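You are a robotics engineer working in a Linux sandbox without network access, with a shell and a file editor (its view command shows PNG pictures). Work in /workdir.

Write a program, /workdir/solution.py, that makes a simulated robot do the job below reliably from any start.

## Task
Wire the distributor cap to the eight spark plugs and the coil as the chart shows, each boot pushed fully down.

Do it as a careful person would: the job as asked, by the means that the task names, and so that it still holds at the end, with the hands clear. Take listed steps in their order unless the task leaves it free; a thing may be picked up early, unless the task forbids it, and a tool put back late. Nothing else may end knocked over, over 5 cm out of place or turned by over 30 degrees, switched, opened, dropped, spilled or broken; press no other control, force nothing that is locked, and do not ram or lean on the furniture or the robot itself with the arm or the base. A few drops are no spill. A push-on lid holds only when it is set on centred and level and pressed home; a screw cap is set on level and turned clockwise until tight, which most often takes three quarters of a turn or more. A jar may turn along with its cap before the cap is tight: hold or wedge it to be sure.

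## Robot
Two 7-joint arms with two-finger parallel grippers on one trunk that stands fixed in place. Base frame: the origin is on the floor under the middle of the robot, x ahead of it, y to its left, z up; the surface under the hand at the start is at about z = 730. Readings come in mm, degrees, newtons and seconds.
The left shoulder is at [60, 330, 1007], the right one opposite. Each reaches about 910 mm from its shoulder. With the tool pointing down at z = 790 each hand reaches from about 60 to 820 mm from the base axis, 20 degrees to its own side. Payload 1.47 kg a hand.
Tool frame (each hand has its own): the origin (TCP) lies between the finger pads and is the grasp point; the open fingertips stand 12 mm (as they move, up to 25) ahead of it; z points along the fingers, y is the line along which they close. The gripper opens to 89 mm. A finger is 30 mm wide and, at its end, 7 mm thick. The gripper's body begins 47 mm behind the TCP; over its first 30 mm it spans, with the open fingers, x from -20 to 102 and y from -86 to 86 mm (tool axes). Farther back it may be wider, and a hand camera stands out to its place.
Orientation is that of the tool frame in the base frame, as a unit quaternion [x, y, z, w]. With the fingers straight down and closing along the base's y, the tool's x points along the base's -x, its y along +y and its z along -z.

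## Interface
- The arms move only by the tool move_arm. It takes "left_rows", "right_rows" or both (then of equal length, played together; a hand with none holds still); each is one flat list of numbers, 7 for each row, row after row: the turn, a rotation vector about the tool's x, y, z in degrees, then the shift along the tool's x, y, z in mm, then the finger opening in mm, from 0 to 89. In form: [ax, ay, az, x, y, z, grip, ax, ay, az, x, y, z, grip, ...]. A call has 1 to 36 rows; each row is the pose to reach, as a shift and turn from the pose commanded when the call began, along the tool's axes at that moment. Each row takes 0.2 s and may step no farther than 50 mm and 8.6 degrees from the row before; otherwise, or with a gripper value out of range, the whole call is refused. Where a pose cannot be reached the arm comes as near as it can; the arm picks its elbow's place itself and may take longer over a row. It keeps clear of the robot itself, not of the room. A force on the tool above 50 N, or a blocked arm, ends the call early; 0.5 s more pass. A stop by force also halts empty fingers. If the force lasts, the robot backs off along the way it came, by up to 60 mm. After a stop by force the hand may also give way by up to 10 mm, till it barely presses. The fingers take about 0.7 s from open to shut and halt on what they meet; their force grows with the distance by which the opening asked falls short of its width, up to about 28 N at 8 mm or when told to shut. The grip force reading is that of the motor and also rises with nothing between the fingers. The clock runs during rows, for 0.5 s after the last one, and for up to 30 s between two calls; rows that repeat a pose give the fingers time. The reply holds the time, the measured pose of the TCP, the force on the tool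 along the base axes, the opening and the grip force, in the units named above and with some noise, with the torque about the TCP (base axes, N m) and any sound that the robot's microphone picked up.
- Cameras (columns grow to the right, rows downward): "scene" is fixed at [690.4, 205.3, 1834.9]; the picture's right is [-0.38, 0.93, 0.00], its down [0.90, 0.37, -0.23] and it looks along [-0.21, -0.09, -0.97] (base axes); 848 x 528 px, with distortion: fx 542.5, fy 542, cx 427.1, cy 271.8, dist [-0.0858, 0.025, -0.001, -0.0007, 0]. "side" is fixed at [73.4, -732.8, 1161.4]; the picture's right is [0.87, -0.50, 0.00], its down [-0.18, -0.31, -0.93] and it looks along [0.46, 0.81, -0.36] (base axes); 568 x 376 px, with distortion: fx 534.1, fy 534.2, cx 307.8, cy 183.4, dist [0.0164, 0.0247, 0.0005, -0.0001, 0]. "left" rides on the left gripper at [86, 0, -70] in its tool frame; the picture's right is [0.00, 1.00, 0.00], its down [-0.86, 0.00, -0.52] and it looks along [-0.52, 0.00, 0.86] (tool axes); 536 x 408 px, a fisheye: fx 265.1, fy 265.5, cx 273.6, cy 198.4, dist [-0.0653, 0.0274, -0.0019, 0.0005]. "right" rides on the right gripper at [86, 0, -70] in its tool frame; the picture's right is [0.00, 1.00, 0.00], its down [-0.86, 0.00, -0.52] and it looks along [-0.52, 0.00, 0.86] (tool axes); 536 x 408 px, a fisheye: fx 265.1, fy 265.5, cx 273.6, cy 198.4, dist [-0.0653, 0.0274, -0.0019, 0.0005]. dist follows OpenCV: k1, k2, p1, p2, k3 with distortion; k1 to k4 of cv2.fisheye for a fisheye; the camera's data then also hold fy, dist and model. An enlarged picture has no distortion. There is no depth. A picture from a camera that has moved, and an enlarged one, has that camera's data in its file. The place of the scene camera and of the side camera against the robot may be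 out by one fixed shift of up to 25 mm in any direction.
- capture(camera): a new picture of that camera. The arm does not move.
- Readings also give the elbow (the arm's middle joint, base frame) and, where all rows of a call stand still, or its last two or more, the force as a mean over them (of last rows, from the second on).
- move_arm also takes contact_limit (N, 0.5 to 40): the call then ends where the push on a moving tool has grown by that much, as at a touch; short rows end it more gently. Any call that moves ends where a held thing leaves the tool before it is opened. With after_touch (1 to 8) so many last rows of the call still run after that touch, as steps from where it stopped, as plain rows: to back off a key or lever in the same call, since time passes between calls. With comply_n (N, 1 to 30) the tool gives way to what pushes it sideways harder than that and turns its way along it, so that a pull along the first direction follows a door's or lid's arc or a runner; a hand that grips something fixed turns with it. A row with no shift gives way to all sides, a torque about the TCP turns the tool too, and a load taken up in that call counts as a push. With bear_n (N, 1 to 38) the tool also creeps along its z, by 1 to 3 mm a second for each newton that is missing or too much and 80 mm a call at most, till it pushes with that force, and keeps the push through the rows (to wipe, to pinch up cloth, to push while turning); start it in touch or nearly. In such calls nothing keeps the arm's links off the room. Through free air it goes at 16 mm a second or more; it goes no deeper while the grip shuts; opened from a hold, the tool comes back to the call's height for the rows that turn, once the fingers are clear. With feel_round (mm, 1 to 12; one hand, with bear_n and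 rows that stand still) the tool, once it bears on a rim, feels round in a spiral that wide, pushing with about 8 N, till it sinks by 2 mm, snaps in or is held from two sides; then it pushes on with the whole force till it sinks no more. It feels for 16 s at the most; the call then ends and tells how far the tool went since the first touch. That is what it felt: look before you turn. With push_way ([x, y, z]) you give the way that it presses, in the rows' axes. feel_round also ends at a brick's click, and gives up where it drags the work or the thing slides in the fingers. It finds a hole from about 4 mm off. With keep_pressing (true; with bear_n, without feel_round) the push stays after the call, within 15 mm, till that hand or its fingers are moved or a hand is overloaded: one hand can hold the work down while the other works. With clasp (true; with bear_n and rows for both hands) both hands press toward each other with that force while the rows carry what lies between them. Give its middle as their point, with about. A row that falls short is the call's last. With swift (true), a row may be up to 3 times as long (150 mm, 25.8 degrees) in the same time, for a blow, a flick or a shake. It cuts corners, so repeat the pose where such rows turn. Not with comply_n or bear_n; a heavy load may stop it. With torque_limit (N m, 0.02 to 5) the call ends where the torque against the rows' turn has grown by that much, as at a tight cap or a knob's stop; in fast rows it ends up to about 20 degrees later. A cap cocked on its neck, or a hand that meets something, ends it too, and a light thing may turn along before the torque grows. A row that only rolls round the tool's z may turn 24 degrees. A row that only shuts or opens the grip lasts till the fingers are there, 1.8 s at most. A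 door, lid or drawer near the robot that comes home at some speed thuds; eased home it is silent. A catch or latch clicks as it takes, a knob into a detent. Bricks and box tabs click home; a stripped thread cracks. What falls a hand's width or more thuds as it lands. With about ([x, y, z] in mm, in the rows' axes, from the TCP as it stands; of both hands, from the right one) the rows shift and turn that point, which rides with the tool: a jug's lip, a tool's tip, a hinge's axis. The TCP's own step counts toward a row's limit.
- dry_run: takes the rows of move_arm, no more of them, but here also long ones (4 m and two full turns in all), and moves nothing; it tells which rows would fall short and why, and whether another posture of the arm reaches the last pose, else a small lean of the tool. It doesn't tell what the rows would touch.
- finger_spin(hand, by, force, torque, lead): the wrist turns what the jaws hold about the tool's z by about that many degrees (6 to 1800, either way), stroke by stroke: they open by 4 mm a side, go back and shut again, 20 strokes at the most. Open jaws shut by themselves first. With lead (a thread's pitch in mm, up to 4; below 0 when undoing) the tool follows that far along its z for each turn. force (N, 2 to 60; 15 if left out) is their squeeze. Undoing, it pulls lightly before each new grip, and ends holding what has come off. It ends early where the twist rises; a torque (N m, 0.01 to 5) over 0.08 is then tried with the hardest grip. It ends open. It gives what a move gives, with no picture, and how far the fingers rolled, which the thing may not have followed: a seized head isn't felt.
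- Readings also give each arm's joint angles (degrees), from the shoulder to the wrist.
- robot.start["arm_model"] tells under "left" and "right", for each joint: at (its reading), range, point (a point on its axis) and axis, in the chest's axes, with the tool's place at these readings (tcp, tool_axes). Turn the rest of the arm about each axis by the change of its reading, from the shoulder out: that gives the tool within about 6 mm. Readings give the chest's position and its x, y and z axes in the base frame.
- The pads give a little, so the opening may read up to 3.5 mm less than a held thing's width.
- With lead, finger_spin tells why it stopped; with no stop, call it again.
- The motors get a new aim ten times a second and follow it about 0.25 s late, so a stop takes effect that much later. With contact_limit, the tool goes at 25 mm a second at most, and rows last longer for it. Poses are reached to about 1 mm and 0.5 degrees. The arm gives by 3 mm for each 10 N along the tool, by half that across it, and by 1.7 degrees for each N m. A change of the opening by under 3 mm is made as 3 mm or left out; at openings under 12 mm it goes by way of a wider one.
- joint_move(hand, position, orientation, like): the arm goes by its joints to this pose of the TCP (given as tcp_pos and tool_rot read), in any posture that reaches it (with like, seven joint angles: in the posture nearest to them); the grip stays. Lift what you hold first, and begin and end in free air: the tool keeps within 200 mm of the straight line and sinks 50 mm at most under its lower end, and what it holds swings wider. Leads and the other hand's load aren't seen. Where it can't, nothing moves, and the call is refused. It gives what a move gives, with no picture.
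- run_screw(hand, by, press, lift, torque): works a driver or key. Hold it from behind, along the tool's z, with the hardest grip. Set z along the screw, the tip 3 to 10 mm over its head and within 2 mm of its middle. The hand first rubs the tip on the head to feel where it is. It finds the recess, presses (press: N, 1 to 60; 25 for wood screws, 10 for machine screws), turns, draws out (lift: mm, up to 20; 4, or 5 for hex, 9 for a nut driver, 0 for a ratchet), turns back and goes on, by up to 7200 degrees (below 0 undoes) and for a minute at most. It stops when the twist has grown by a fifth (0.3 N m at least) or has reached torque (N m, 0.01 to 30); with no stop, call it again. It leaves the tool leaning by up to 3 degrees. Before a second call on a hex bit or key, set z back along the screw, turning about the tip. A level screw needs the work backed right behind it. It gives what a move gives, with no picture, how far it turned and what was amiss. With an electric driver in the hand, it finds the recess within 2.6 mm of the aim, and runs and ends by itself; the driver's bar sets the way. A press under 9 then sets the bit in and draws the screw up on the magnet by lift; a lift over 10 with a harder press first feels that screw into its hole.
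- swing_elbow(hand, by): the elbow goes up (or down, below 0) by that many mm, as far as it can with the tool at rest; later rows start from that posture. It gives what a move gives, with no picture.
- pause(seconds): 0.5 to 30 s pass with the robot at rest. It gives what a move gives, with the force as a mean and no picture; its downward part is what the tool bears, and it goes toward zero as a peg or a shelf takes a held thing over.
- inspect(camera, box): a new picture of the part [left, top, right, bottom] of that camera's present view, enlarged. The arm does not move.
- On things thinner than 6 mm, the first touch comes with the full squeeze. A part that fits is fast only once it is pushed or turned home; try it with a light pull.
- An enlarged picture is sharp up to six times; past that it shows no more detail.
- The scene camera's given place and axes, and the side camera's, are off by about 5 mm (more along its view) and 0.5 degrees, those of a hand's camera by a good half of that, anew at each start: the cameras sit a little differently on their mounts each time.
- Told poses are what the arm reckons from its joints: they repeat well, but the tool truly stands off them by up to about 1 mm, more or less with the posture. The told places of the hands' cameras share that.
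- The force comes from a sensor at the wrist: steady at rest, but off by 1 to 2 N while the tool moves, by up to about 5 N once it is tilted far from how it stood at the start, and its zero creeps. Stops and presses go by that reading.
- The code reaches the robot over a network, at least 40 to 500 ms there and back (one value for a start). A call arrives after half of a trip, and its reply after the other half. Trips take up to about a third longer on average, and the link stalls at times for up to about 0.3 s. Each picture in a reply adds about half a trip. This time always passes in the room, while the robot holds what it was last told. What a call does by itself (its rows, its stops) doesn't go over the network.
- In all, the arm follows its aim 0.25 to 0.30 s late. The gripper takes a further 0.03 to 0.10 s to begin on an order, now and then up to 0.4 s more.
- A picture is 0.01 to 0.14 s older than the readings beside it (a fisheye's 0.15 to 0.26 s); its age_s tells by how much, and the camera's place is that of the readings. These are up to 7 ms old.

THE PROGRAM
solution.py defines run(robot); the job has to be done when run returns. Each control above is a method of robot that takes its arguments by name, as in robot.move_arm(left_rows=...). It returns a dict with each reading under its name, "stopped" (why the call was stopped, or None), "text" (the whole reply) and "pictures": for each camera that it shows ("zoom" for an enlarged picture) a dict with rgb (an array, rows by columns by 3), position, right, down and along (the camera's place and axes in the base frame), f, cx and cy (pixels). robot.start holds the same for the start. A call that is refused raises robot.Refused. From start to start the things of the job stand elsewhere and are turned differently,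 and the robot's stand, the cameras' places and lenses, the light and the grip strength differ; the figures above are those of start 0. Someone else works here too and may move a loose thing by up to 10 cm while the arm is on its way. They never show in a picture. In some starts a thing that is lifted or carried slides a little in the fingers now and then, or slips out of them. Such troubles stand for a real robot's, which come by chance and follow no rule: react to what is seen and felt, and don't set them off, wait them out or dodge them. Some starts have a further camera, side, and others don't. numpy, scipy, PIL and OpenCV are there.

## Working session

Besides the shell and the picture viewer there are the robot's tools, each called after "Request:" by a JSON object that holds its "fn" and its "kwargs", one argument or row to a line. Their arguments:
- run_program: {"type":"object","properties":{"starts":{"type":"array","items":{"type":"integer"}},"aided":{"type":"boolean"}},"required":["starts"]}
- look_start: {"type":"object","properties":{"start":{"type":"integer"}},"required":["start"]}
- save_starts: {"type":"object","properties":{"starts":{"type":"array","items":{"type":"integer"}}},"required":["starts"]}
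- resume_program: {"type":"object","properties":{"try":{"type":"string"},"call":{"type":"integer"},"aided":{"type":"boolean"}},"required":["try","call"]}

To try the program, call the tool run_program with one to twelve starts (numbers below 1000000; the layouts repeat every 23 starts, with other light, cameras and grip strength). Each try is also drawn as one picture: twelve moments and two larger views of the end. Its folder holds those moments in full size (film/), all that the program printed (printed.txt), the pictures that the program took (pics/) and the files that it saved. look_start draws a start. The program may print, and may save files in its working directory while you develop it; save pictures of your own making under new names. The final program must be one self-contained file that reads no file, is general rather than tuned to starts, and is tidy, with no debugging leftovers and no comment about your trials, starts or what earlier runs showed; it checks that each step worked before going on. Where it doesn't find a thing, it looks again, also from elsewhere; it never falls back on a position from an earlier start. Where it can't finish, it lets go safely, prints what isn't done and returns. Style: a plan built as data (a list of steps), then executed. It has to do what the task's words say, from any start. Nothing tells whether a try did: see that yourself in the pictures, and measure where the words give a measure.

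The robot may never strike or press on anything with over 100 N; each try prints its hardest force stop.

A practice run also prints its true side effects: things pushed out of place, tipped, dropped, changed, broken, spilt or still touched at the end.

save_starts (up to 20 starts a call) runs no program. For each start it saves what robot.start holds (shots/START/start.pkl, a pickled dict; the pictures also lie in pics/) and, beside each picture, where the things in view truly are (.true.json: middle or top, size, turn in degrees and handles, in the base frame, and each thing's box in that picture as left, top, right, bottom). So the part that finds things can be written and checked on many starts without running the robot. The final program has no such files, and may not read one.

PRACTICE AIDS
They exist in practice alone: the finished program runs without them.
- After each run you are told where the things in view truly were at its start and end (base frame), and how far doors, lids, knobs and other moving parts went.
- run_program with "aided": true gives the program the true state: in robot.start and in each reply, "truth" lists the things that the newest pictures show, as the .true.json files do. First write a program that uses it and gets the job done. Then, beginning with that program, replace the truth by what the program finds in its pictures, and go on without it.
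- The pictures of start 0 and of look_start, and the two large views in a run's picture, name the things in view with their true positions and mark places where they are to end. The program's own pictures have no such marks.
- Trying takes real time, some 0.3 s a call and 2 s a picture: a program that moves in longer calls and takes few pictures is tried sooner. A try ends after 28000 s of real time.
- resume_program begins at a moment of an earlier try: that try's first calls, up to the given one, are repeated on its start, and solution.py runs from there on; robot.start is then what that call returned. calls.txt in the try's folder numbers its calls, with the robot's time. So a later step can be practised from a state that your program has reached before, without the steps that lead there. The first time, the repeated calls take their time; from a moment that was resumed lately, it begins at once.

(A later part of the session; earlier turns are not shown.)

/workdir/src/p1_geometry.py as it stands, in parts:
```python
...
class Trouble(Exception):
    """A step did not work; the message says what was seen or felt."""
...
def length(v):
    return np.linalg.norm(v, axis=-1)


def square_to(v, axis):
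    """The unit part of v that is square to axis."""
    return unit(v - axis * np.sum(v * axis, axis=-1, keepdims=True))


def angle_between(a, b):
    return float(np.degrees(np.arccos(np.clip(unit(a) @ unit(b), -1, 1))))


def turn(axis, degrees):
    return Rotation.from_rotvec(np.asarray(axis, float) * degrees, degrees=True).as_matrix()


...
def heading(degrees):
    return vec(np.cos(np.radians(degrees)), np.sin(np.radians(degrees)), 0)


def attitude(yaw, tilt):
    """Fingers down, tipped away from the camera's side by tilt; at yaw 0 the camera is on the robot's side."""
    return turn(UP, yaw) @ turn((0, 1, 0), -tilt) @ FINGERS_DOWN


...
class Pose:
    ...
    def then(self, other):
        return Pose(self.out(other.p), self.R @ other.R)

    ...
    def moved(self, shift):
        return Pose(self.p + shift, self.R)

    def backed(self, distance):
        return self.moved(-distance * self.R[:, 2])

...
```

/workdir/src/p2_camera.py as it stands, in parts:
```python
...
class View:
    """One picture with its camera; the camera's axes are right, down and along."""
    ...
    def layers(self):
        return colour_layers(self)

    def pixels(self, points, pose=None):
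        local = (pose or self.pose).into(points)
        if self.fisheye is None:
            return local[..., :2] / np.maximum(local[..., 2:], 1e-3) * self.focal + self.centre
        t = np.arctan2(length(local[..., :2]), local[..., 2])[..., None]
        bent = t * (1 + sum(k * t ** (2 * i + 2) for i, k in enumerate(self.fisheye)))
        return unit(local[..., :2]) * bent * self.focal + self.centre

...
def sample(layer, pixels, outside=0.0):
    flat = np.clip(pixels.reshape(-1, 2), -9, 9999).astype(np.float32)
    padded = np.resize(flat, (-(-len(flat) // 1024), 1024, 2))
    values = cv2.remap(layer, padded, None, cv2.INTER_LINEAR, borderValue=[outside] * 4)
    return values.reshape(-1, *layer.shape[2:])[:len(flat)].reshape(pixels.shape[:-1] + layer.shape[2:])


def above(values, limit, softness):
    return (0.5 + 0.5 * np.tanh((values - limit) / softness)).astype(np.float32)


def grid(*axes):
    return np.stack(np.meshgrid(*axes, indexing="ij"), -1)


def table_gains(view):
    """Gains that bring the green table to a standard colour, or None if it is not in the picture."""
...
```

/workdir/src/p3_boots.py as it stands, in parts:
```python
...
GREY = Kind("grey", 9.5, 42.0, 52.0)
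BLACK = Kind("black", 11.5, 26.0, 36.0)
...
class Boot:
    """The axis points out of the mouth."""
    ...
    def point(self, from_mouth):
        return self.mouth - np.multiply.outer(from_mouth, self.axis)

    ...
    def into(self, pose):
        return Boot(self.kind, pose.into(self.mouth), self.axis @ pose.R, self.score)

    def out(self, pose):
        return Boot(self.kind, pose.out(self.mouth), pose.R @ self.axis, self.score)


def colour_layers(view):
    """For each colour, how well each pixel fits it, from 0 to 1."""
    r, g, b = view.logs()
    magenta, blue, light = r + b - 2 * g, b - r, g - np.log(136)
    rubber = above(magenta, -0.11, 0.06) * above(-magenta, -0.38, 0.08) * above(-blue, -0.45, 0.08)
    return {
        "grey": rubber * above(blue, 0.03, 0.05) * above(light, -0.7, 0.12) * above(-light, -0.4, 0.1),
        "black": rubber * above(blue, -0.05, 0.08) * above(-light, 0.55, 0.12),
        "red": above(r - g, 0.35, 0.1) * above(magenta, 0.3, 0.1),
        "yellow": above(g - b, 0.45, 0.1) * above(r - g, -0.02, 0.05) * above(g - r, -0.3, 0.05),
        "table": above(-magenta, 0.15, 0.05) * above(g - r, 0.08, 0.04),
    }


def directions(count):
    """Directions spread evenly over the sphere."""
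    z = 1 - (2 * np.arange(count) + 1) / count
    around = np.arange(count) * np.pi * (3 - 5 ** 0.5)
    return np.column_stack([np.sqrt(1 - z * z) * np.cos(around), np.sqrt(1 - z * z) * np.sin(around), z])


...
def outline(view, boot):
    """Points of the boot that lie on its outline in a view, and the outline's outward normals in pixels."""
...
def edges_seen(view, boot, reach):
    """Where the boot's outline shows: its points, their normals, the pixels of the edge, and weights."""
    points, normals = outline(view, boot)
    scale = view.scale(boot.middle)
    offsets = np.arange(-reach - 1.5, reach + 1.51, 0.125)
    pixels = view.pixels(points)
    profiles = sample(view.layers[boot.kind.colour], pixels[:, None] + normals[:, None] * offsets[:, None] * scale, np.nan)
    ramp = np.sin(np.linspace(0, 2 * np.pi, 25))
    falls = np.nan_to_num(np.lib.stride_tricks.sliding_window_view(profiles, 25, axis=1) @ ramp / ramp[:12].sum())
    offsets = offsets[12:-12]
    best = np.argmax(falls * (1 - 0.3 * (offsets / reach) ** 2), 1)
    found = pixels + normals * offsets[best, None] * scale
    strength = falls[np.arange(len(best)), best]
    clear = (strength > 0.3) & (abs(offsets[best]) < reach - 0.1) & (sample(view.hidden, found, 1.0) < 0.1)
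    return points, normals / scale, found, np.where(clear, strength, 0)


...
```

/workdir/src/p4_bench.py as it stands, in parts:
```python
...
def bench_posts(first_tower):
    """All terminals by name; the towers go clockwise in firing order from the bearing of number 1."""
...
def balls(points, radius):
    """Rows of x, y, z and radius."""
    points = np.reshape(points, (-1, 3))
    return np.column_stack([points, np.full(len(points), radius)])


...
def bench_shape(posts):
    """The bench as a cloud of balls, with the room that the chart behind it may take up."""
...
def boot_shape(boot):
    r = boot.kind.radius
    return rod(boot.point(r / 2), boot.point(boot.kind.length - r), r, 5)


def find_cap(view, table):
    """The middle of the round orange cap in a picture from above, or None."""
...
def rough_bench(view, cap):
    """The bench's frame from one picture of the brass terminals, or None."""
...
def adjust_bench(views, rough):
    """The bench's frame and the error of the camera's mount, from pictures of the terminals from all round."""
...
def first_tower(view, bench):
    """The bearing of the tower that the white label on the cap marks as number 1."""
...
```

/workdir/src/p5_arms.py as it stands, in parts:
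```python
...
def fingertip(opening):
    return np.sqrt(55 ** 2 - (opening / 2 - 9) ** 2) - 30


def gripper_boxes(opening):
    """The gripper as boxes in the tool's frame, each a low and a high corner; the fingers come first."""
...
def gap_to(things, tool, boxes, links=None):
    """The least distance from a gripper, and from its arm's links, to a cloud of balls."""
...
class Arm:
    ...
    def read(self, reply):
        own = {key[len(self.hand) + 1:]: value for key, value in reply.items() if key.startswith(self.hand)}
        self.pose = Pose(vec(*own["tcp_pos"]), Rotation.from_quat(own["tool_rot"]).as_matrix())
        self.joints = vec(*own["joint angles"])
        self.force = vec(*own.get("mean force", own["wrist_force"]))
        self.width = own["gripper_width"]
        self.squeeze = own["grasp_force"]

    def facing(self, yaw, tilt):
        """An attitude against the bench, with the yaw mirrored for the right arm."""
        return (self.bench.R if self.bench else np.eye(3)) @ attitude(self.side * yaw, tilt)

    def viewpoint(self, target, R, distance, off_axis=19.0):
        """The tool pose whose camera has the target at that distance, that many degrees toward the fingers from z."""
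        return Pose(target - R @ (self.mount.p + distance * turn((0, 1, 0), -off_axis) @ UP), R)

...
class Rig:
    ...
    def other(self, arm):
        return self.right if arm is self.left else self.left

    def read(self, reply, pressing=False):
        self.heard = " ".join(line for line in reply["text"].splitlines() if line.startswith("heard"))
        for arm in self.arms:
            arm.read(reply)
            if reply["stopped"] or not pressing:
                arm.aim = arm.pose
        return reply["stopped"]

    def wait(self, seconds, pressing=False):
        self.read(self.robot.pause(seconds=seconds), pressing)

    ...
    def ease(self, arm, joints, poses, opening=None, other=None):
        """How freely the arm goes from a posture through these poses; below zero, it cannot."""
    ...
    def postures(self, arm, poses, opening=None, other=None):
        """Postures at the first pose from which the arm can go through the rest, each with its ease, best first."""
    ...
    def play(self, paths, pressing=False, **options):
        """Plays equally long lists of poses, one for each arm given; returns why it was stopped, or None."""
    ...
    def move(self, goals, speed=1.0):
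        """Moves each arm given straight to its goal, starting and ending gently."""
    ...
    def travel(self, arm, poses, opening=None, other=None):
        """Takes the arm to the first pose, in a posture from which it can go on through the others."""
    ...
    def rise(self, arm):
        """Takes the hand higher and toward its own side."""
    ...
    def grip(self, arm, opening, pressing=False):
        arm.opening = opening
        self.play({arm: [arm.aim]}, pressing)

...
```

```bash
cd /workdir; python3 - <<'E'
s=open('/workdir/src/p3_boots.py').read()
s=s.replace('''    return {
        "grey"''','''    layers = {
        "grey"''').replace('''        "table": above(-magenta, 0.15, 0.05) * above(g - r, 0.08, 0.04),
    }
''','''    }
    return {colour: layer + view.hidden * (0.3 - layer) for colour, layer in layers.items()}
''')
s=s.replace('''    profiles = sample(view.layers[boot.kind.colour], pixels[:, None] + normals[:, None] * offsets[:, None] * scale, np.nan)
''','''    rubber = np.where(view.hidden > 0, np.nan, view.layers[boot.kind.colour]).astype(np.float32)
    profiles = sample(rubber, pixels[:, None] + normals[:, None] * offsets[:, None] * scale, np.nan)
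''').replace(''' & (sample(view.hidden, found, 1.0) < 0.1)''','')
open('/workdir/src/p3_boots.py','w').write(s)
E
cat > src/p6_job.py <<'E'

# ---------------------------------------------------------------- the job

CALIBRATION_VIEWS = [(180, -31, 300), (180, 0, 190), (90, -70, 260), (90, 10, 300), (20, 28, 240), (20, -31, 190)]
CAP_SEARCH = [(470, 30), (470, 200), (470, -140), (620, 30), (340, 30)]
LEAD_SEARCH = {"red": [(-60, 280)], "yellow": [(-30, 420)]}


def grasp_pose(boot, toward, lean, from_mouth, depth, camera=1):
    """The tool pose that takes a boot from the side.

    The fingers come along toward, leaning back to the cable's side by lean. The middle of their tips ends
    from_mouth along the boot and depth past its axis. camera is 1 for the cable's side and -1 for the other.
    """
    toward = square_to(toward, boot.axis)
    cos, sin, _ = heading(lean)
    z, x = toward * cos + boot.axis * sin, camera * (toward * sin - boot.axis * cos)
    return Pose(boot.point(from_mouth) + depth * toward - fingertip(18) * z, np.column_stack([x, np.cross(z, x), z]))


def placing_pose(held, mouth, toward, axis=-UP):
    """The tool pose that has the held boot's mouth at a place, with the fingers coming along toward."""
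    def frame(along, across):
        across = square_to(across, along)
        return np.column_stack([along, across, np.cross(along, across)])

    R = frame(axis, toward) @ frame(held.axis, UP).T
    return Pose(mouth - R @ held.mouth, R)


def cube(middle, half, spacing=4.0):
    return middle + grid(*[np.arange(-h, h + 0.1, spacing) for h in np.broadcast_to(half, 3)]).reshape(-1, 3)


class Job:
    def __init__(self, robot):
        self.rig = Rig(robot)
        self.cap = None
        self.posts = {}
        self.fitted = set()

    # ------------------------------------------------------------ getting to know the bench

    def park(self, *arms):
        for arm in arms or sorted(self.rig.arms, key=lambda arm: -arm.pose.p[2]):
            self.rig.travel(arm, [Pose(vec(400, 430 * arm.side, 1080), attitude(180, 0))])

    def find_bench(self):
        rig = self.rig
        for x, y in CAP_SEARCH:
            arm = rig.left if y > 0 else rig.right
            target = vec(x, y, rig.table)
            rig.travel(arm, [arm.viewpoint(target, attitude(180, -22), 440, 22)])
            view = rig.look(arm, target, 210, 1.3)
            self.cap = find_cap(view, rig.table)
            if self.cap is not None:
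                if arm is rig.right:
                    self.park(arm)
                return
            self.park(arm)
        raise Trouble("the distributor cap was not found")

    def calibrate(self, hand):
        """Measures where this arm finds the bench, and how its camera sits."""
        rig, arm = self.rig, getattr(self.rig, hand)
        arm.mount_error = Pose(np.zeros(3), np.eye(3))
        target = self.cap + BRASS_HEIGHT * UP
        rig.travel(arm, [arm.viewpoint(target, attitude(180, -22), 340, 22)])
        gains = table_gains(rig.look(arm, target, 260, 1.3))
        if gains is not None:
            arm.gains = arm.gains * gains
        views = [rig.look(arm, target, 140)]
        rough = rough_bench(views[0], self.cap)
        if rough is None:
            raise Trouble("the cap's terminals do not show")
        self.set_bench(rough)
        arm.bench = rough
        target = rough.out((20, 0, BRASS_HEIGHT))
        for yaw, tilt, distance in CALIBRATION_VIEWS[1:]:
            rig.travel(arm, [arm.viewpoint(target, arm.facing(yaw, tilt), distance, 31)])
            views.append(rig.look(arm, target, 110))
        arm.bench, arm.mount_error = adjust_bench(views, rough)
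        views[0].pose = views[0].pose.then(arm.mount_error)
        self.posts = bench_posts(first_tower(views[0], arm.bench))
        self.set_bench(arm.bench)
        rig.rise(arm)
        self.park(arm)

    def set_bench(self, bench):
        posts = self.posts or bench_posts(22.5)
        boots = [boot_shape(Boot(posts[name].kind, posts[name].at(posts[name].seat), -UP)) for name in self.fitted]
        shape = np.vstack([bench_shape(posts), *boots])
        self.rig.things = np.column_stack([bench.out(shape[:, :3]), shape[:, 3]])
        self.rig.table = bench.p[2]

    # ------------------------------------------------------------ taking a lead off the table

    def survey(self, arm, kind, cable, spot):
        """The loose boots of one kind round a spot on the arm's side, and the pictures that show them."""
        middle = vec(spot[0], arm.side * spot[1], 10)
        target = arm.bench.out(middle)
        views = []
        for roll in (24, -6):
            R = turn(arm.bench.R[:, 0], -arm.side * roll) @ arm.facing(180, -10)
            self.rig.travel(arm, [arm.viewpoint(target, R, 370)])
            views.append(self.rig.look(arm, target, 165, 1.35))
        places = arm.bench.out(cube(middle + 28 * UP, (160, 200, 30)))
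        boots = [fit_boot(views, boot) for boot in find_boots(views, kind, cable, places, most=12)]
        return [boot for boot in boots if boot.score > 0.25], views

    def clutter(self, views, boot):
        """Balls where other cables and boots lie round this boot."""
        places = cube(boot.middle - 4 * UP, (45, 45, 0), 3)
        filled = np.min([view.at(np.max(list(view.layers.values()), 0), places) for view in views], 0) > 0.6
        own = cdist(places, boot.point(np.arange(0, boot.kind.length + 20, 4))).min(1) < boot.kind.radius + 2
        return balls(places[filled & ~own], 1.0)

    def grasps(self, arm, boot, clutter):
        """Ways to take a lying boot that keep clear of the bench, as cost, pose and opening, best first."""
        rig, kind = self.rig, boot.kind
        found = []
        middle = kind.length - 24 if kind is GREY else 19
        for roll, lean, shift, spare in product((0, 10, -10, 20, -20, 35, -35, 50, -50), (15, 5, 25), (0, -7), (16, 8)):
            opening = 2 * kind.radius + spare
            boxes = gripper_boxes(opening)
            toward = turn(boot.axis, roll) @ square_to(-UP, boot.axis)
            if toward[2] > -0.3 or middle + shift < 18:
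                continue
            for depth in np.arange(6, 3 - 15 * heading(lean)[1], -1):
                pose = grasp_pose(boot, toward, lean, middle + shift, depth)
                lowest = pose.out([corner for box in boxes[[0, 4]] for corner in product(*box.T)])[:, 2].min()
                if lowest > rig.table + 1.5 and gap_to(rig.things, pose, boxes) > 0.5:
                    crowding = max(0, 2 - gap_to(clutter, pose, boxes))
                    cost = abs(roll) / 5 + abs(lean - 15) / 5 - shift / 3 + (16 - spare) / 4 + (6 - depth) / 2 + 2 * crowding
                    found.append((cost, pose, opening))
                    break
        return sorted(found, key=lambda item: item[0])

    def look_closely(self, arm, boot, cable, grasp):
        """The boot as two near pictures show it, or None if it is no longer there, and those pictures."""
        views = []
        for roll in (22, -22):
            R = turn(boot.axis, roll) @ grasp.R
            self.rig.travel(arm, [arm.viewpoint(boot.middle, R, 215, 24)])
            views.append(self.rig.look(arm, boot.middle, 50))
        axes = directions(600)
        near = find_boots(views, boot.kind, cable, cube(boot.point(boot.kind.length), 20, 2.5), axes[axes @ boot.axis > 0.7])
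        near = [found for found in near if length(found.middle - boot.middle) < 20]
        return (fit_boot(views, near[0]) if near else None), views

    def pick(self, arm, kind, cable):
        rig = self.rig
        rig.grip(arm, 89)
        for spot in LEAD_SEARCH[cable]:
            boots, views = self.survey(arm, kind, cable, spot)
            choices = [(grasps[0], boot) for boot in boots if (grasps := self.grasps(arm, boot, self.clutter(views, boot)))]
            choices.sort(key=lambda item: item[0][0] - 0.01 * abs(arm.bench.into(item[1].middle)[1]) - 5 * item[1].score
                         + 0.02 * arm.bench.into(item[1].middle)[0])
            for (_, grasp, _), boot in choices:
                boot, views = self.look_closely(arm, boot, cable, grasp)
                if boot is not None and self.take(arm, boot, cable, views):
                    return
        raise Trouble(f"no {cable} lead could be picked up")

    def take(self, arm, boot, cable, views):
        rig = self.rig
        for _, grasp, opening in self.grasps(arm, boot, self.clutter(views, boot))[:6]:
            poses = [grasp.backed(100), grasp]
            if rig.ease(arm, arm.joints, [arm.pose] + poses, opening) >= 0:
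                break
        else:
            return False
        arm.opening = opening
        rig.move({arm: poses[0]})
        rig.move({arm: grasp.backed(40)})
        view = rig.look(arm, boot.middle, 45)
        rig.move({arm: grasp}, 0.4)
        view = rig.look(arm, boot.middle, 45)
        rig.grip(arm, 0)
        view = rig.look(arm, boot.middle, 45)
        arm.held = boot.into(arm.pose)
        rig.move({arm: grasp.backed(100)})
        return True

    # ------------------------------------------------------------ fitting a lead

    def way_to(self, arm, post, bearings):
        """The direction, of those given, from which the hand best keeps clear when its boot is on the post."""
        boxes = gripper_boxes(2 * post.kind.radius + 8)
        seat = arm.bench.out(post.at(post.seat))

        def merit(bearing):
            pose = placing_pose(arm.held, seat, arm.bench.R @ heading(bearing))
            others = self.rig.things[length(self.rig.things[:, :2] - seat[:2]) > 12]
            return min(gap_to(others, pose, boxes), 5) - abs(bearing - bearings[0]) / 15

        return arm.bench.R @ heading(max(bearings, key=merit))

    def over(self, arm, post, toward, height, back=0.0):
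        """The pose with the held boot's mouth that high over the post's tip and that far short of it."""
        return placing_pose(arm.held, arm.bench.out(post.at(post.top + height)) - back * toward, toward)

    def catch(self, holder, catcher, cable):
        rig = self.rig
        held = holder.held.out(holder.pose)
        outward = square_to(-held.axis, UP)
        reach, drop = (135, 170) if cable == "red" else (105, 80)
        expected = held.point(held.kind.length) + reach * outward - drop * UP
        views = []
        for yaw in (30, -12):
            rig.travel(catcher, [catcher.viewpoint(expected, catcher.facing(yaw, 35), 260, 19)])
            views.append(rig.look(catcher, expected, 90))
        views.append(rig.look(holder, expected, 80))
        axes = directions(400)
        found = find_boots(views, BLACK, cable, cube(expected, 70), axes[axes[:, 2] < -0.6])
        if not found:
            raise Trouble("the hanging boot does not show")
        boot = fit_boot(views, found[0])
        views = []
        for yaw in (-20, 20):
            R = turn(UP, yaw * catcher.side) @ grasp_pose(boot, catcher.bench.R[:, 0], 55, 12, -2, -1).R
            rig.travel(catcher, [catcher.viewpoint(boot.middle, R, 200, 25)])
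            views.append(rig.look(catcher, boot.middle, 40))
        boot = fit_boot(views, boot)
        grasp = grasp_pose(boot, catcher.bench.R[:, 0], 55, 12, -2, -1)
        catcher.opening = 50
        rig.travel(catcher, [grasp.backed(70), grasp], 50)
        rig.move({catcher: grasp}, 0.6)
        view = rig.look(catcher, boot.middle, 40)
        rig.grip(catcher, 0)
        catcher.held = boot.into(catcher.pose)
        view = rig.look(catcher, boot.middle, 40)

    def press_on(self, arm, post, toward):
        rig = self.rig
        rig.move({arm: self.over(arm, post, toward, 4)})
        rig.wait(0.5)
        zero = arm.force
        seat = self.over(arm, post, toward, post.seat - post.top)
        for height in np.arange(post.top - post.seat, -18, -3):
            rig.play({arm: [seat.moved(height * UP)]}, pressing=True)
            mouth = arm.bench.into(arm.held.out(arm.pose).mouth)
            log("   press", post.name, "aim %.1f" % (post.seat + height), mouth - post.at(0), arm.force - zero, arm.width, rig.heard)
            if (arm.force - zero)[2] > 32:
                break
        rig.play({arm: [arm.pose]}, pressing=True)
        self.fitted.add(post.name)

    def let_go(self, arm):
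        rig = self.rig
        rig.grip(arm, 2 * arm.held.kind.radius + 9)
        arm.held = None
        rig.move({arm: arm.pose.backed(70)}, 0.6)

    def wire(self, cable, outer, inner):
        rig = self.rig
        outer, inner = self.posts[outer], self.posts[inner]
        holder = rig.left if outer.y > 0 else rig.right
        catcher = rig.other(holder)
        self.pick(holder, outer.kind, cable)
        lying = holder.held.out(holder.pose)
        rig.move({holder: holder.pose.moved(330 * UP - 60 * square_to(lying.axis, UP))})
        inward = -90 * holder.side
        holder_way = self.way_to(holder, outer, [inward + step for step in (0, 15, -15, 30, -30, 45, -45)])
        across = holder.bench.R @ heading(inward)
        mouth = holder.bench.out(((outer.x + inner.x) / 2 - 10, 170 * holder.side, 440 if cable == "red" else 380))
        tipped = 35 if cable == "red" else 60
        hang = placing_pose(holder.held, mouth, across, -UP * heading(tipped)[0] - across * heading(tipped)[1])
        rig.travel(holder, [hang, self.over(holder, outer, holder_way, 90, 20), self.over(holder, outer, holder_way, -25)], 20)
        self.catch(holder, catcher, cable)
        catcher_way = self.way_to(catcher, inner, [0, 10, -10, 20, -20, 30, -30])
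        for height, back in ((90, 40), (12, 25)):
            rig.move({holder: self.over(holder, outer, holder_way, height + 10, back),
                      catcher: self.over(catcher, inner, catcher_way, height, back)})
        rig.move({holder: self.over(holder, outer, holder_way, 12), catcher: self.over(catcher, inner, catcher_way, 12)})
        self.measure_held()
        self.press_on(catcher, inner, catcher_way)
        self.press_on(holder, outer, holder_way)
        self.measure_held()
        self.let_go(catcher)
        self.let_go(holder)
        self.set_bench(holder.bench)
        for arm, post in product(rig.arms, (outer, inner)):
            rig.look(arm, arm.bench.out(post.at(post.top)), 45)
        rig.move({holder: holder.pose.moved(170 * UP - 40 * holder_way), catcher: catcher.pose.backed(100).moved(80 * UP)})
        self.park(catcher)

    def measure_held(self):
        for arm, eye in product(self.rig.arms, repeat=2):
            self.rig.look(eye, arm.held.out(arm.pose).point(8), 38)


PLAN = [
    (Job.park,),
    (Job.find_bench,),
    (Job.calibrate, "left"),
    (Job.calibrate, "right"),
    (Job.wire, "red", "plug 6", "tower 6"),
    (Job.wire, "red", "plug 3", "tower 3"),
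    (Job.wire, "red", "plug 5", "tower 5"),
    (Job.wire, "red", "plug 4", "tower 4"),
    (Job.wire, "yellow", "coil", "centre"),
    (Job.wire, "red", "plug 8", "tower 8"),
    (Job.wire, "red", "plug 7", "tower 7"),
    (Job.wire, "red", "plug 1", "tower 1"),
    (Job.wire, "red", "plug 2", "tower 2"),
    (Job.park,),
]


def run(robot):
    job = Job(robot)
    for action, *arguments in PLAN:
        action(job, *arguments)
E
cat > dev/wrap.py <<'E'

# ================= DEV WRAPPER (not part of the final program)
import pickle, time, traceback, sys, os
np.set_printoptions(precision=2, suppress=True, linewidth=200)
class D: rig=None; job=None; n=0; t0=time.time(); now=0; f=None; calls=0
def log(*a):
    if D.f is None: D.f=open('log.txt','w')
    print('%6.1f r%5d c%4d'%(D.now,time.time()-D.t0,D.calls),*a,file=D.f,flush=True)
def _bgr(v): return np.clip(v.rgb[:,:,::-1],0,255).astype(np.uint8).copy()
def _draw(v,boots,cols):
    im=_bgr(v)
    for b,col in zip(boots,cols):
        try: u=v.pixels(outline(v,b)[0])
        except Exception: continue
        for a in np.clip(u,-99,9999): cv2.circle(im,(int(a[0]+.5),int(a[1]+.5)),1,col,-1)
    cs=cv2.findContours(v.hidden.astype(np.uint8),cv2.RETR_EXTERNAL,cv2.CHAIN_APPROX_NONE)[0]; cv2.drawContours(im,cs,-1,(255,120,0),1)
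    return im
def _pack(v): return dict(rgb=v.raw,gains=v.gains,p=v.pose.p,R=v.pose.R,focal=v.focal,centre=v.centre,hidden=np.packbits(v.hidden>0),info=v.info)
def _bt(b): return None if b is None else (b.kind.colour,b.mouth,b.axis,b.score)
def _fmt(b):
    E=D.rig.left.bench; c=b.into(E) if E else b
    return '%s mid %s ax %s s %.2f'%(b.kind.colour,c.middle.round(1),c.axis,b.score)
def _save(name,views,boots,cols):
    ims=[_draw(v,boots,cols) for v in views]; h=max(i.shape[0] for i in ims)
    cv2.imwrite('%s.jpg'%name,np.hstack([cv2.copyMakeBorder(i,0,h-i.shape[0],0,0,0) for i in ims]))
_look=Rig.look
def look(self,arm,target,radius,aspect=1.0):
    v=_look(self,arm,target,radius,aspect); D.n+=1
    if v is None: log('look',D.n,'none'); return v
    v.gains=arm.gains; v.raw=np.clip(v.rgb/arm.gains+.5,0,255).astype(np.uint8); v.n=D.n; who=sys._getframe(1).f_code.co_name
    v.info=dict(n=D.n,hand=arm.hand,who=who,t=D.now,target=target,arms={a.hand:dict(p=a.pose.p,R=a.pose.R,w=a.width,held=_bt(a.held),bench=a.bench and (a.bench.p,a.bench.R)) for a in self.arms})
    pickle.dump(_pack(v),open('v%03d.pkl'%D.n,'wb'))
    held=[a.held.out(a.pose) for a in self.arms if a.held]
    _save('v%03d_%s'%(D.n,who),[v],held,[(0,255,255)]*2); log('look',D.n,who,arm.hand); return v
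Rig.look=look
_find=find_boots
def find_boots(views,kind,cable,places,*a,**k):
    r=_find(views,kind,cable,places,*a,**k)
    for b in r: log('  found',_fmt(b))
    _save('f%03d_find'%views[-1].n,views,r,[(0,255,255)]*99); return r
_fit=fit_boot
def fit_boot(views,guess,*a,**k):
    r=_fit(views,guess,*a,**k); log('  fit',[v.n for v in views],_fmt(r),'moved',(r.mouth-guess.mouth).round(1),'%.1f'%angle_between(r.axis,guess.axis))
    pickle.dump(([v.n for v in views],_bt(guess),_bt(r)),open('fit%03d.pkl'%views[-1].n,'wb'))
    _save('f%03d_fit'%views[-1].n,views,[guess,r],[(255,0,255),(0,255,255)]); return r
class Proxy:
    def __init__(s,r): s._r=r; s.start=r.start; s.Refused=r.Refused
    def __getattr__(s,name):
        f=getattr(s._r,name)
        def call(**k):
            try: r=f(**k)
            except s.Refused as e: log('REFUSED',name,e); raise
            D.calls+=1; D.now=r.get('time',D.now)
            if name in('move_arm','joint_move'):
                hands=[h for h in('left','right') if h+'_rows' in k or k.get('hand')==h]
                log(' ',name,*['%s p%s q%s F%s w%.1f'%(h[0],np.round(r[h+'_tcp_pos']).astype(int),np.round(r[h+'_joint angles']).astype(int),np.round(r[h+'_wrist_force']).astype(int),r[h+'_gripper_width']) for h in hands],'n%d'%(len(k.get(hands[0]+'_rows',[]))//7),r['stopped'] or '',*[l for l in r['text'].splitlines() if l.startswith('heard')])
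            return r
        return call
def _trace(cls,name):
    f=getattr(cls,name)
    def g(self,*a,**k):
        log('>',name,*[x.hand if isinstance(x,Arm) else x.name if isinstance(x,Post) else x for x in a if isinstance(x,(Arm,Post,str))])
        try: return f(self,*a,**k)
        except Trouble as e: log('TROUBLE in',name,e); raise
    g.__name__=name; setattr(cls,name,g); return g
_init=Job.__init__
def init(self,robot): _init(self,robot); D.job=self; D.rig=self.rig
Job.__init__=init
_skip={'__init__','clutter','grasps','over','set_bench','way_to'}
_new={f:_trace(Job,n) for n,f in list(vars(Job).items()) if callable(f) and n not in _skip and not n.startswith('_')}
PLAN=[(_new.get(s[0],s[0]),*s[1:]) for s in PLAN]
def snap(name):
    r=D.rig.robot; c=r.capture(camera='scene')['pictures']['scene']; v=View(c); u=v.pixels(D.rig.left.bench.out((20,0,100))); 
    box=[int(max(0,u[0]-130)),int(max(0,u[1]-100)),int(min(v.size[0],u[0]+130)),int(min(v.size[1],u[1]+100))]
    cv2.imwrite(name+'.jpg',r.inspect(camera='scene',box=box)['pictures']['zoom']['rgb'][:,:,::-1])
_run=run
def run(robot):
    try: _run(Proxy(robot))
    except Exception: log(traceback.format_exc()); print(traceback.format_exc()[-600:])
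    if D.rig.left.bench: snap('z_end')
    log('END')
E
cat > build.sh <<'E'
#!/bin/bash
# usage: build.sh [final | extra dev files...]
cd /workdir
if [ "$1" = final ]; then cat src/p*.py > solution.py; else cat src/p*.py dev/wrap.py "$@" > solution.py; fi
python3 -c "import ast;ast.parse(open('solution.py').read())" && wc -l solution.py
E
chmod +x build.sh; echo "PLAN=PLAN[:6]" > dev/x1.py; ./build.sh dev/x1.py; python3 - <<'E'
import pickle
s=pickle.load(open('/workdir/shots/0/start.pkl','rb')); print(s.keys()); print({k:v for k,v in s['pictures']['left'].items() if k!='rgb'})
c=pickle.load(open('/workdir/runs/008_start2/left_c1.pkl','rb')); print({k:(v if k!='rgb' else v.shape) for k,v in c.items()})
E
```

```text
1218 solution.py
dict_keys(['stopped', 'text', 'time', 'left_tcp_pos', 'left_tool_rot', 'left_wrist_force', 'left_ft_torque', 'left_gripper_width', 'left_grasp_force', 'left_joint angles', 'left_elbow', 'right_tcp_pos', 'right_tool_rot', 'right_wrist_force', 'right_ft_torque', 'right_gripper_width', 'right_grasp_force', 'right_joint angles', 'right_elbow', 'chest position', 'chest axes', 'pictures', 'arm_model'])
{'position': array([ 337.8,  184.7, 1115.1]), 'right': array([-6.0e-04,  1.0e+00,  1.6e-03]), 'down': array([ 8.569e-01, -3.000e-04,  5.155e-01]), 'along': array([ 0.5156,  0.0017, -0.8569]), 'f': 265.1, 'cx': 273.6, 'cy': 198.4, 'fy': 265.5, 'dist': array([-0.0653,  0.0274, -0.0019,  0.0005]), 'model': 'fisheye', 'age_s': 0.242}
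{'position': array([579.7,  17. , 988.4]), 'right': array([ 1.6e-03, -1.0e+00, -3.0e-04]), 'down': array([-0.8561, -0.0016,  0.5167]), 'along': array([-5.167e-01, -5.000e-04, -8.561e-01]), 'f': 371.8, 'cx': 268.0, 'cy': 266.3, 'age_s': 0.217, 'rgb': (536, 536, 3), 'state': {'stopped': None, 'text': 'time: 27.2\nleft_tcp_pos: [493.9, 16.2, 918.8]\nleft_tool_rot: [1.0, 0.0, 0.0, 0.0]\nleft_wrist_force: [0.3, -0.1, -0.1]\nleft_mean force: [0.2, -0.11, -0.05]\nleft_ft_torque: [0.0, 0.05, 0.01]\nleft_gripper_width: 88.7\nleft_grasp_force: 0.1\nleft_joint angles: [-4.8, 20.5, 45.8, 105.8, -16.7, 60.7, 47.5]\nleft_elbow: [198.8, 304.0, 1269.0]\nright_tcp_pos: [442.8, -330.2, 1055.7]\nright_tool_rot: [0.964, 0.0, 0.267, 0.0]\nright_wrist_force: [-0.1, 0.3, -0.1]\nright_mean force: [-0.05, 0.23, -0.02]\nright_ft_torque: [-0.03, -0.02, -0.01]\nright_gripper_width: 88.7\nright_grasp_force: 0.0\nright_joint angles: [2.2, -42.6, -1.9, 150.3, -2.2, 41.3, 1.7]\nright_elbow: [-98.9, -337.9, 1257.9]\nchest position: [-0.0, -0.0, 1007.0]\nchest axes: [[1.0, 0.0, 0.0], [0.0, 1.0, 0.0], [0.0, 0.0, 1.0]]', 'time': 27.2, 'left_tcp_pos': [493.9, 16.2, 918.8], 'left_tool_rot': [1.0, 0.0, 0.0, 0.0], 'left_wrist_force': [0.3, -0.1, -0.1], 'left_mean force': [0.2, -0.11, -0.05], 'left_ft_torque': [0.0, 0.05, 0.01], 'left_gripper_width': 88.7, 'left_grasp_force': 0.1, 'left_joint angles': [-4.8, 20.5, 45.8, 105.8, -16.7, 60.7, 47.5], 'left_elbow': [198.8, 304.0, 1269.0], 'right_tcp_pos': [442.8, -330.2, 1055.7], 'right_tool_rot': [0.964, 0.0, 0.267, 0.0], 'right_wrist_force': [-0.1, 0.3, -0.1], 'right_mean force': [-0.05, 0.23, -0.02], 'right_ft_torque': [-0.03, -0.02, -0.01], 'right_gripper_width': 88.7, 'right_grasp_force': 0.0, 'right_joint angles': [2.2, -42.6, -1.9, 150.3, -2.2, 41.3, 1.7], 'right_elbow':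 [-98.9, -337.9, 1257.9], 'chest position': [-0.0, -0.0, 1007.0], 'chest axes': [[1.0, 0.0, 0.0], [0.0, 1.0, 0.0], [0.0, 0.0, 1.0]]}}
```

```bash
cd /workdir; wc -l src/*.py dev/wrap.py; ./build.sh dev/x1.py; tail -3 solution.py; python3 -c "
exec(open('solution.py').read())
s=pickle.load(open('shots/0/start.pkl','rb'))
class R: start=s; Refused=ValueError
j=Job(R); rig=j.rig; a=rig.left
t=time.time(); P=Pose(vec(400,430,1080),attitude(180,0)); print(rig.postures(a,[P]), time.time()-t)
print(rig.gap(a,[a.joints]), len(bench_shape(bench_posts(157.5))), len(a.shape()), bench_posts(157.5)['tower 8'])
"
```

```text
   88 src/p1_geometry.py
   91 src/p2_camera.py
  205 src/p3_boots.py
  141 src/p4_bench.py
  297 src/p5_arms.py
  314 src/p6_job.py
   81 dev/wrap.py
 1217 total
1218 solution.py
    if D.rig.left.bench: snap('z_end')
    log('END')
PLAN=PLAN[:6]
[(30, array([  9.19, -25.92, -19.9 , 121.58,  -8.63,  83.05,  -7.78])), (30, array([  7.49, -25.66, -18.61, 121.6 ,  -8.01,  82.95,  -8.4 ])), (30, array([ 27.79, -30.23, -33.23, 121.16, -16.08,  85.02,  -0.28])), (30, array([-25.15, -24.24,   6.88, 121.74,   2.85,  82.35, -19.25])), (30, array([ 51.96, -41.98, -46.51, 119.83, -29.05,  91.69,  12.94])), (30, array([ -1.02, -24.69, -12.07, 121.69,  -5.06,  82.54, -11.35])), (30, array([ 49.32, -40.28, -45.38, 120.03, -27.47,  90.61,  11.33])), (30, array([-50.25, -27.46,  25.99, 121.45,  11.73,  83.72, -28.15]))] 0.026929616928100586
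60.0 1947 311 Post(name='tower 8', x=np.float64(-18.751488185889396), y=np.float64(45.27009709305305), top=98, seat=81, kind=Kind(colour='black', radius=11.5, barrel=26.0, length=36.0))
```

Request:
{"fn": "run_program", "kwargs": {
  "starts": [0,5,19]
}}

```text
start 0: the program ran to its end; ended at 55 s after 28 calls; force stops 0; side effects: none; picture: runs/010_start0/film.png
truly, at the start (base frame, mm): red plug lead middle [536.0, 310.0, 735.0]; long grey boot middle [378.0, 302.0, 739.0], turned -87.0 degrees; short black boot middle [686.0, 318.0, 741.0], turned -87.0 degrees; red plug lead middle [448.0, -106.0, 735.0]; long grey boot middle [290.0, -101.0, 739.0], turned -92.0 degrees; short black boot middle [598.0, -111.0, 741.0], turned -92.0 degrees; red plug lead middle [569.0, 389.0, 737.0]; long grey boot middle [419.0, 340.0, 739.0], turned -75.0 degrees; short black boot middle [712.0, 436.0, 741.0], turned -69.0 degrees; red plug lead middle [451.0, -169.0, 735.0]; long grey boot middle [293.0, -158.0, 739.0], turned -94.0 degrees; short black boot middle [601.0, -179.0, 741.0], turned -94.0 degrees; red plug lead middle [472.0, 397.0, 735.0]; long grey boot middle [315.0, 416.0, 739.0], turned -92.0 degrees; short black boot middle [617.0, 361.0, 741.0], turned -109.0 degrees; red plug lead middle [517.0, -237.0, 735.0]
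truly, at the end (base frame, mm): red plug lead middle [536.0, 310.0, 735.0]; long grey boot middle [378.0, 302.0, 739.0], turned -87.0 degrees; short black boot middle [686.0, 318.0, 741.0], turned -87.0 degrees; red plug lead middle [448.0, -106.0, 735.0]; long grey boot middle [290.0, -101.0, 739.0], turned -92.0 degrees; short black boot middle [598.0, -111.0, 741.0], turned -92.0 degrees; red plug lead middle [569.0, 389.0, 737.0]; long grey boot middle [419.0, 340.0, 739.0], turned -75.0 degrees; short black boot middle [712.0, 436.0, 741.0], turned -69.0 degrees; red plug lead middle [451.0, -169.0, 735.0]; long grey boot middle [293.0, -158.0, 739.0], turned -94.0 degrees; short black boot middle [601.0, -179.0, 741.0], turned -94.0 degrees; red plug lead middle [472.0, 397.0, 735.0]; long grey boot middle [315.0, 416.0, 739.0], turned -92.0 degrees; short black boot middle [617.0, 361.0, 741.0], turned -109.0 degrees; red plug lead middle [517.0, -237.0, 735.0]
Proxy(robot))
         ~~~~^^^^^^^^^^^^^^
  File "solution.py", line 1136, in run
    action(job, *arguments)
    ~~~~~~^^^^^^^^^^^^^^^^^
  File "solution.py", line 1199, in g
    try: return f(self,*a,**k)
                ~^^^^^^^^^^^^^
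  File "solution.py", line 902, in calibrate
    rig.travel(arm, [arm.viewpoint(target, arm.facing(yaw, tilt), distance, 31)])
    ~~~~~~~~~~^^^^^^^^^^^^^^^^^^^^^^^^^^^^^^^^^^^^^^^^^^^^^^^^^^^^^^^^^^^^^^^^^^^
  File "solution.py", line 792, in travel
    raise Trouble(f"the {arm.hand} arm finds no free way")
<run_path>.Trouble: the right arm finds no free way

start 5: the program ran to its end; ended at 85 s after 37 calls; force stops 0; side effects: none; picture: runs/010_start5/film.png
truly, at the start (base frame, mm): red plug lead middle [540.0, 365.0, 735.0]; long grey boot middle [383.0, 343.0, 739.0], turned -82.0 degrees; short black boot middle [689.0, 385.0, 741.0], turned -82.0 degrees; red plug lead middle [593.0, -33.0, 735.0]; long grey boot middle [435.0, -21.0, 739.0], turned -94.0 degrees; short black boot middle [743.0, -45.0, 741.0], turned -94.0 degrees; red plug lead middle [482.0, 416.0, 735.0]; long grey boot middle [324.0, 408.0, 739.0], turned -87.0 degrees; short black boot middle [633.0, 424.0, 741.0], turned -87.0 degrees; red plug lead middle [612.0, -111.0, 735.0]; long grey boot middle [455.0, -89.0, 739.0], turned -96.0 degrees; short black boot middle [758.0, -146.0, 741.0], turned -108.0 degrees; red plug lead middle [568.0, 510.0, 735.0]; long grey boot middle [410.0, 493.0, 739.0], turned -84.0 degrees; short black boot middle [717.0, 527.0, 741.0], turned -84.0 degrees; red plug lead middle [567.0, -138.0, 735.0]
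truly, at the end (base frame, mm): red plug lead middle [540.0, 365.0, 735.0]; long grey boot middle [383.0, 343.0, 739.0], turned -82.0 degrees; short black boot middle [689.0, 385.0, 741.0], turned -82.0 degrees; red plug lead middle [593.0, -33.0, 735.0]; long grey boot middle [435.0, -21.0, 739.0], turned -94.0 degrees; short black boot middle [743.0, -45.0, 741.0], turned -94.0 degrees; red plug lead middle [482.0, 416.0, 735.0]; long grey boot middle [324.0, 408.0, 739.0], turned -87.0 degrees; short black boot middle [633.0, 424.0, 741.0], turned -87.0 degrees; red plug lead middle [612.0, -111.0, 735.0]; long grey boot middle [455.0, -89.0, 739.0], turned -96.0 degrees; short black boot middle [758.0, -146.0, 741.0], turned -108.0 degrees; red plug lead middle [568.0, 510.0, 735.0]; long grey boot middle [410.0, 493.0, 739.0], turned -84.0 degrees; short black boot middle [717.0, 527.0, 741.0], turned -84.0 degrees; red plug lead middle [567.0, -138.0, 735.0]
Proxy(robot))
         ~~~~^^^^^^^^^^^^^^
  File "solution.py", line 1136, in run
    action(job, *arguments)
    ~~~~~~^^^^^^^^^^^^^^^^^
  File "solution.py", line 1199, in g
    try: return f(self,*a,**k)
                ~^^^^^^^^^^^^^
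  File "solution.py", line 902, in calibrate
    rig.travel(arm, [arm.viewpoint(target, arm.facing(yaw, tilt), distance, 31)])
    ~~~~~~~~~~^^^^^^^^^^^^^^^^^^^^^^^^^^^^^^^^^^^^^^^^^^^^^^^^^^^^^^^^^^^^^^^^^^^
  File "solution.py", line 792, in travel
    raise Trouble(f"the {arm.hand} arm finds no free way")
<run_path>.Trouble: the right arm finds no free way

start 19: the program ran to its end; ended at 58 s after 31 calls; force stops 0; side effects: none; picture: runs/010_start19/film.png
truly, at the start (base frame, mm): red plug lead middle [509.0, 249.0, 735.0]; long grey boot middle [356.0, 209.0, 739.0], turned -75.0 degrees; short black boot middle [655.0, 287.0, 741.0], turned -75.0 degrees; red plug lead middle [641.0, -140.0, 735.0]; long grey boot middle [483.0, -159.0, 739.0], turned -83.0 degrees; short black boot middle [790.0, -121.0, 741.0], turned -83.0 degrees; red plug lead middle [470.0, 303.0, 735.0]; long grey boot middle [320.0, 250.0, 739.0], turned -71.0 degrees; short black boot middle [612.0, 352.0, 741.0], turned -71.0 degrees; red plug lead middle [598.0, -192.0, 735.0]; long grey boot middle [445.0, -235.0, 739.0], turned -74.0 degrees; short black boot middle [742.0, -151.0, 741.0], turned -74.0 degrees; red plug lead middle [548.0, 386.0, 735.0]; long grey boot middle [400.0, 330.0, 739.0], turned -63.0 degrees; short black boot middle [695.0, 415.0, 741.0], turned -83.0 degrees; red plug lead middle [742.0, -261.0, 735.0]
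truly, at the end (base frame, mm): red plug lead middle [509.0, 249.0, 735.0]; long grey boot middle [356.0, 209.0, 739.0], turned -75.0 degrees; short black boot middle [655.0, 287.0, 741.0], turned -75.0 degrees; red plug lead middle [641.0, -140.0, 735.0]; long grey boot middle [483.0, -159.0, 739.0], turned -83.0 degrees; short black boot middle [790.0, -121.0, 741.0], turned -83.0 degrees; red plug lead middle [470.0, 303.0, 735.0]; long grey boot middle [320.0, 250.0, 739.0], turned -71.0 degrees; short black boot middle [612.0, 352.0, 741.0], turned -71.0 degrees; red plug lead middle [598.0, -192.0, 735.0]; long grey boot middle [445.0, -235.0, 739.0], turned -74.0 degrees; short black boot middle [742.0, -151.0, 741.0], turned -74.0 degrees; red plug lead middle [548.0, 386.0, 735.0]; long grey boot middle [400.0, 330.0, 739.0], turned -63.0 degrees; short black boot middle [695.0, 415.0, 741.0], turned -83.0 degrees; red plug lead middle [742.0, -261.0, 735.0]
Proxy(robot))
         ~~~~^^^^^^^^^^^^^^
  File "solution.py", line 1136, in run
    action(job, *arguments)
    ~~~~~~^^^^^^^^^^^^^^^^^
  File "solution.py", line 1199, in g
    try: return f(self,*a,**k)
                ~^^^^^^^^^^^^^
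  File "solution.py", line 902, in calibrate
    rig.travel(arm, [arm.viewpoint(target, arm.facing(yaw, tilt), distance, 31)])
    ~~~~~~~~~~^^^^^^^^^^^^^^^^^^^^^^^^^^^^^^^^^^^^^^^^^^^^^^^^^^^^^^^^^^^^^^^^^^^
  File "solution.py", line 792, in travel
    raise Trouble(f"the {arm.hand} arm finds no free way")
<run_path>.Trouble: the right arm finds no free way
```

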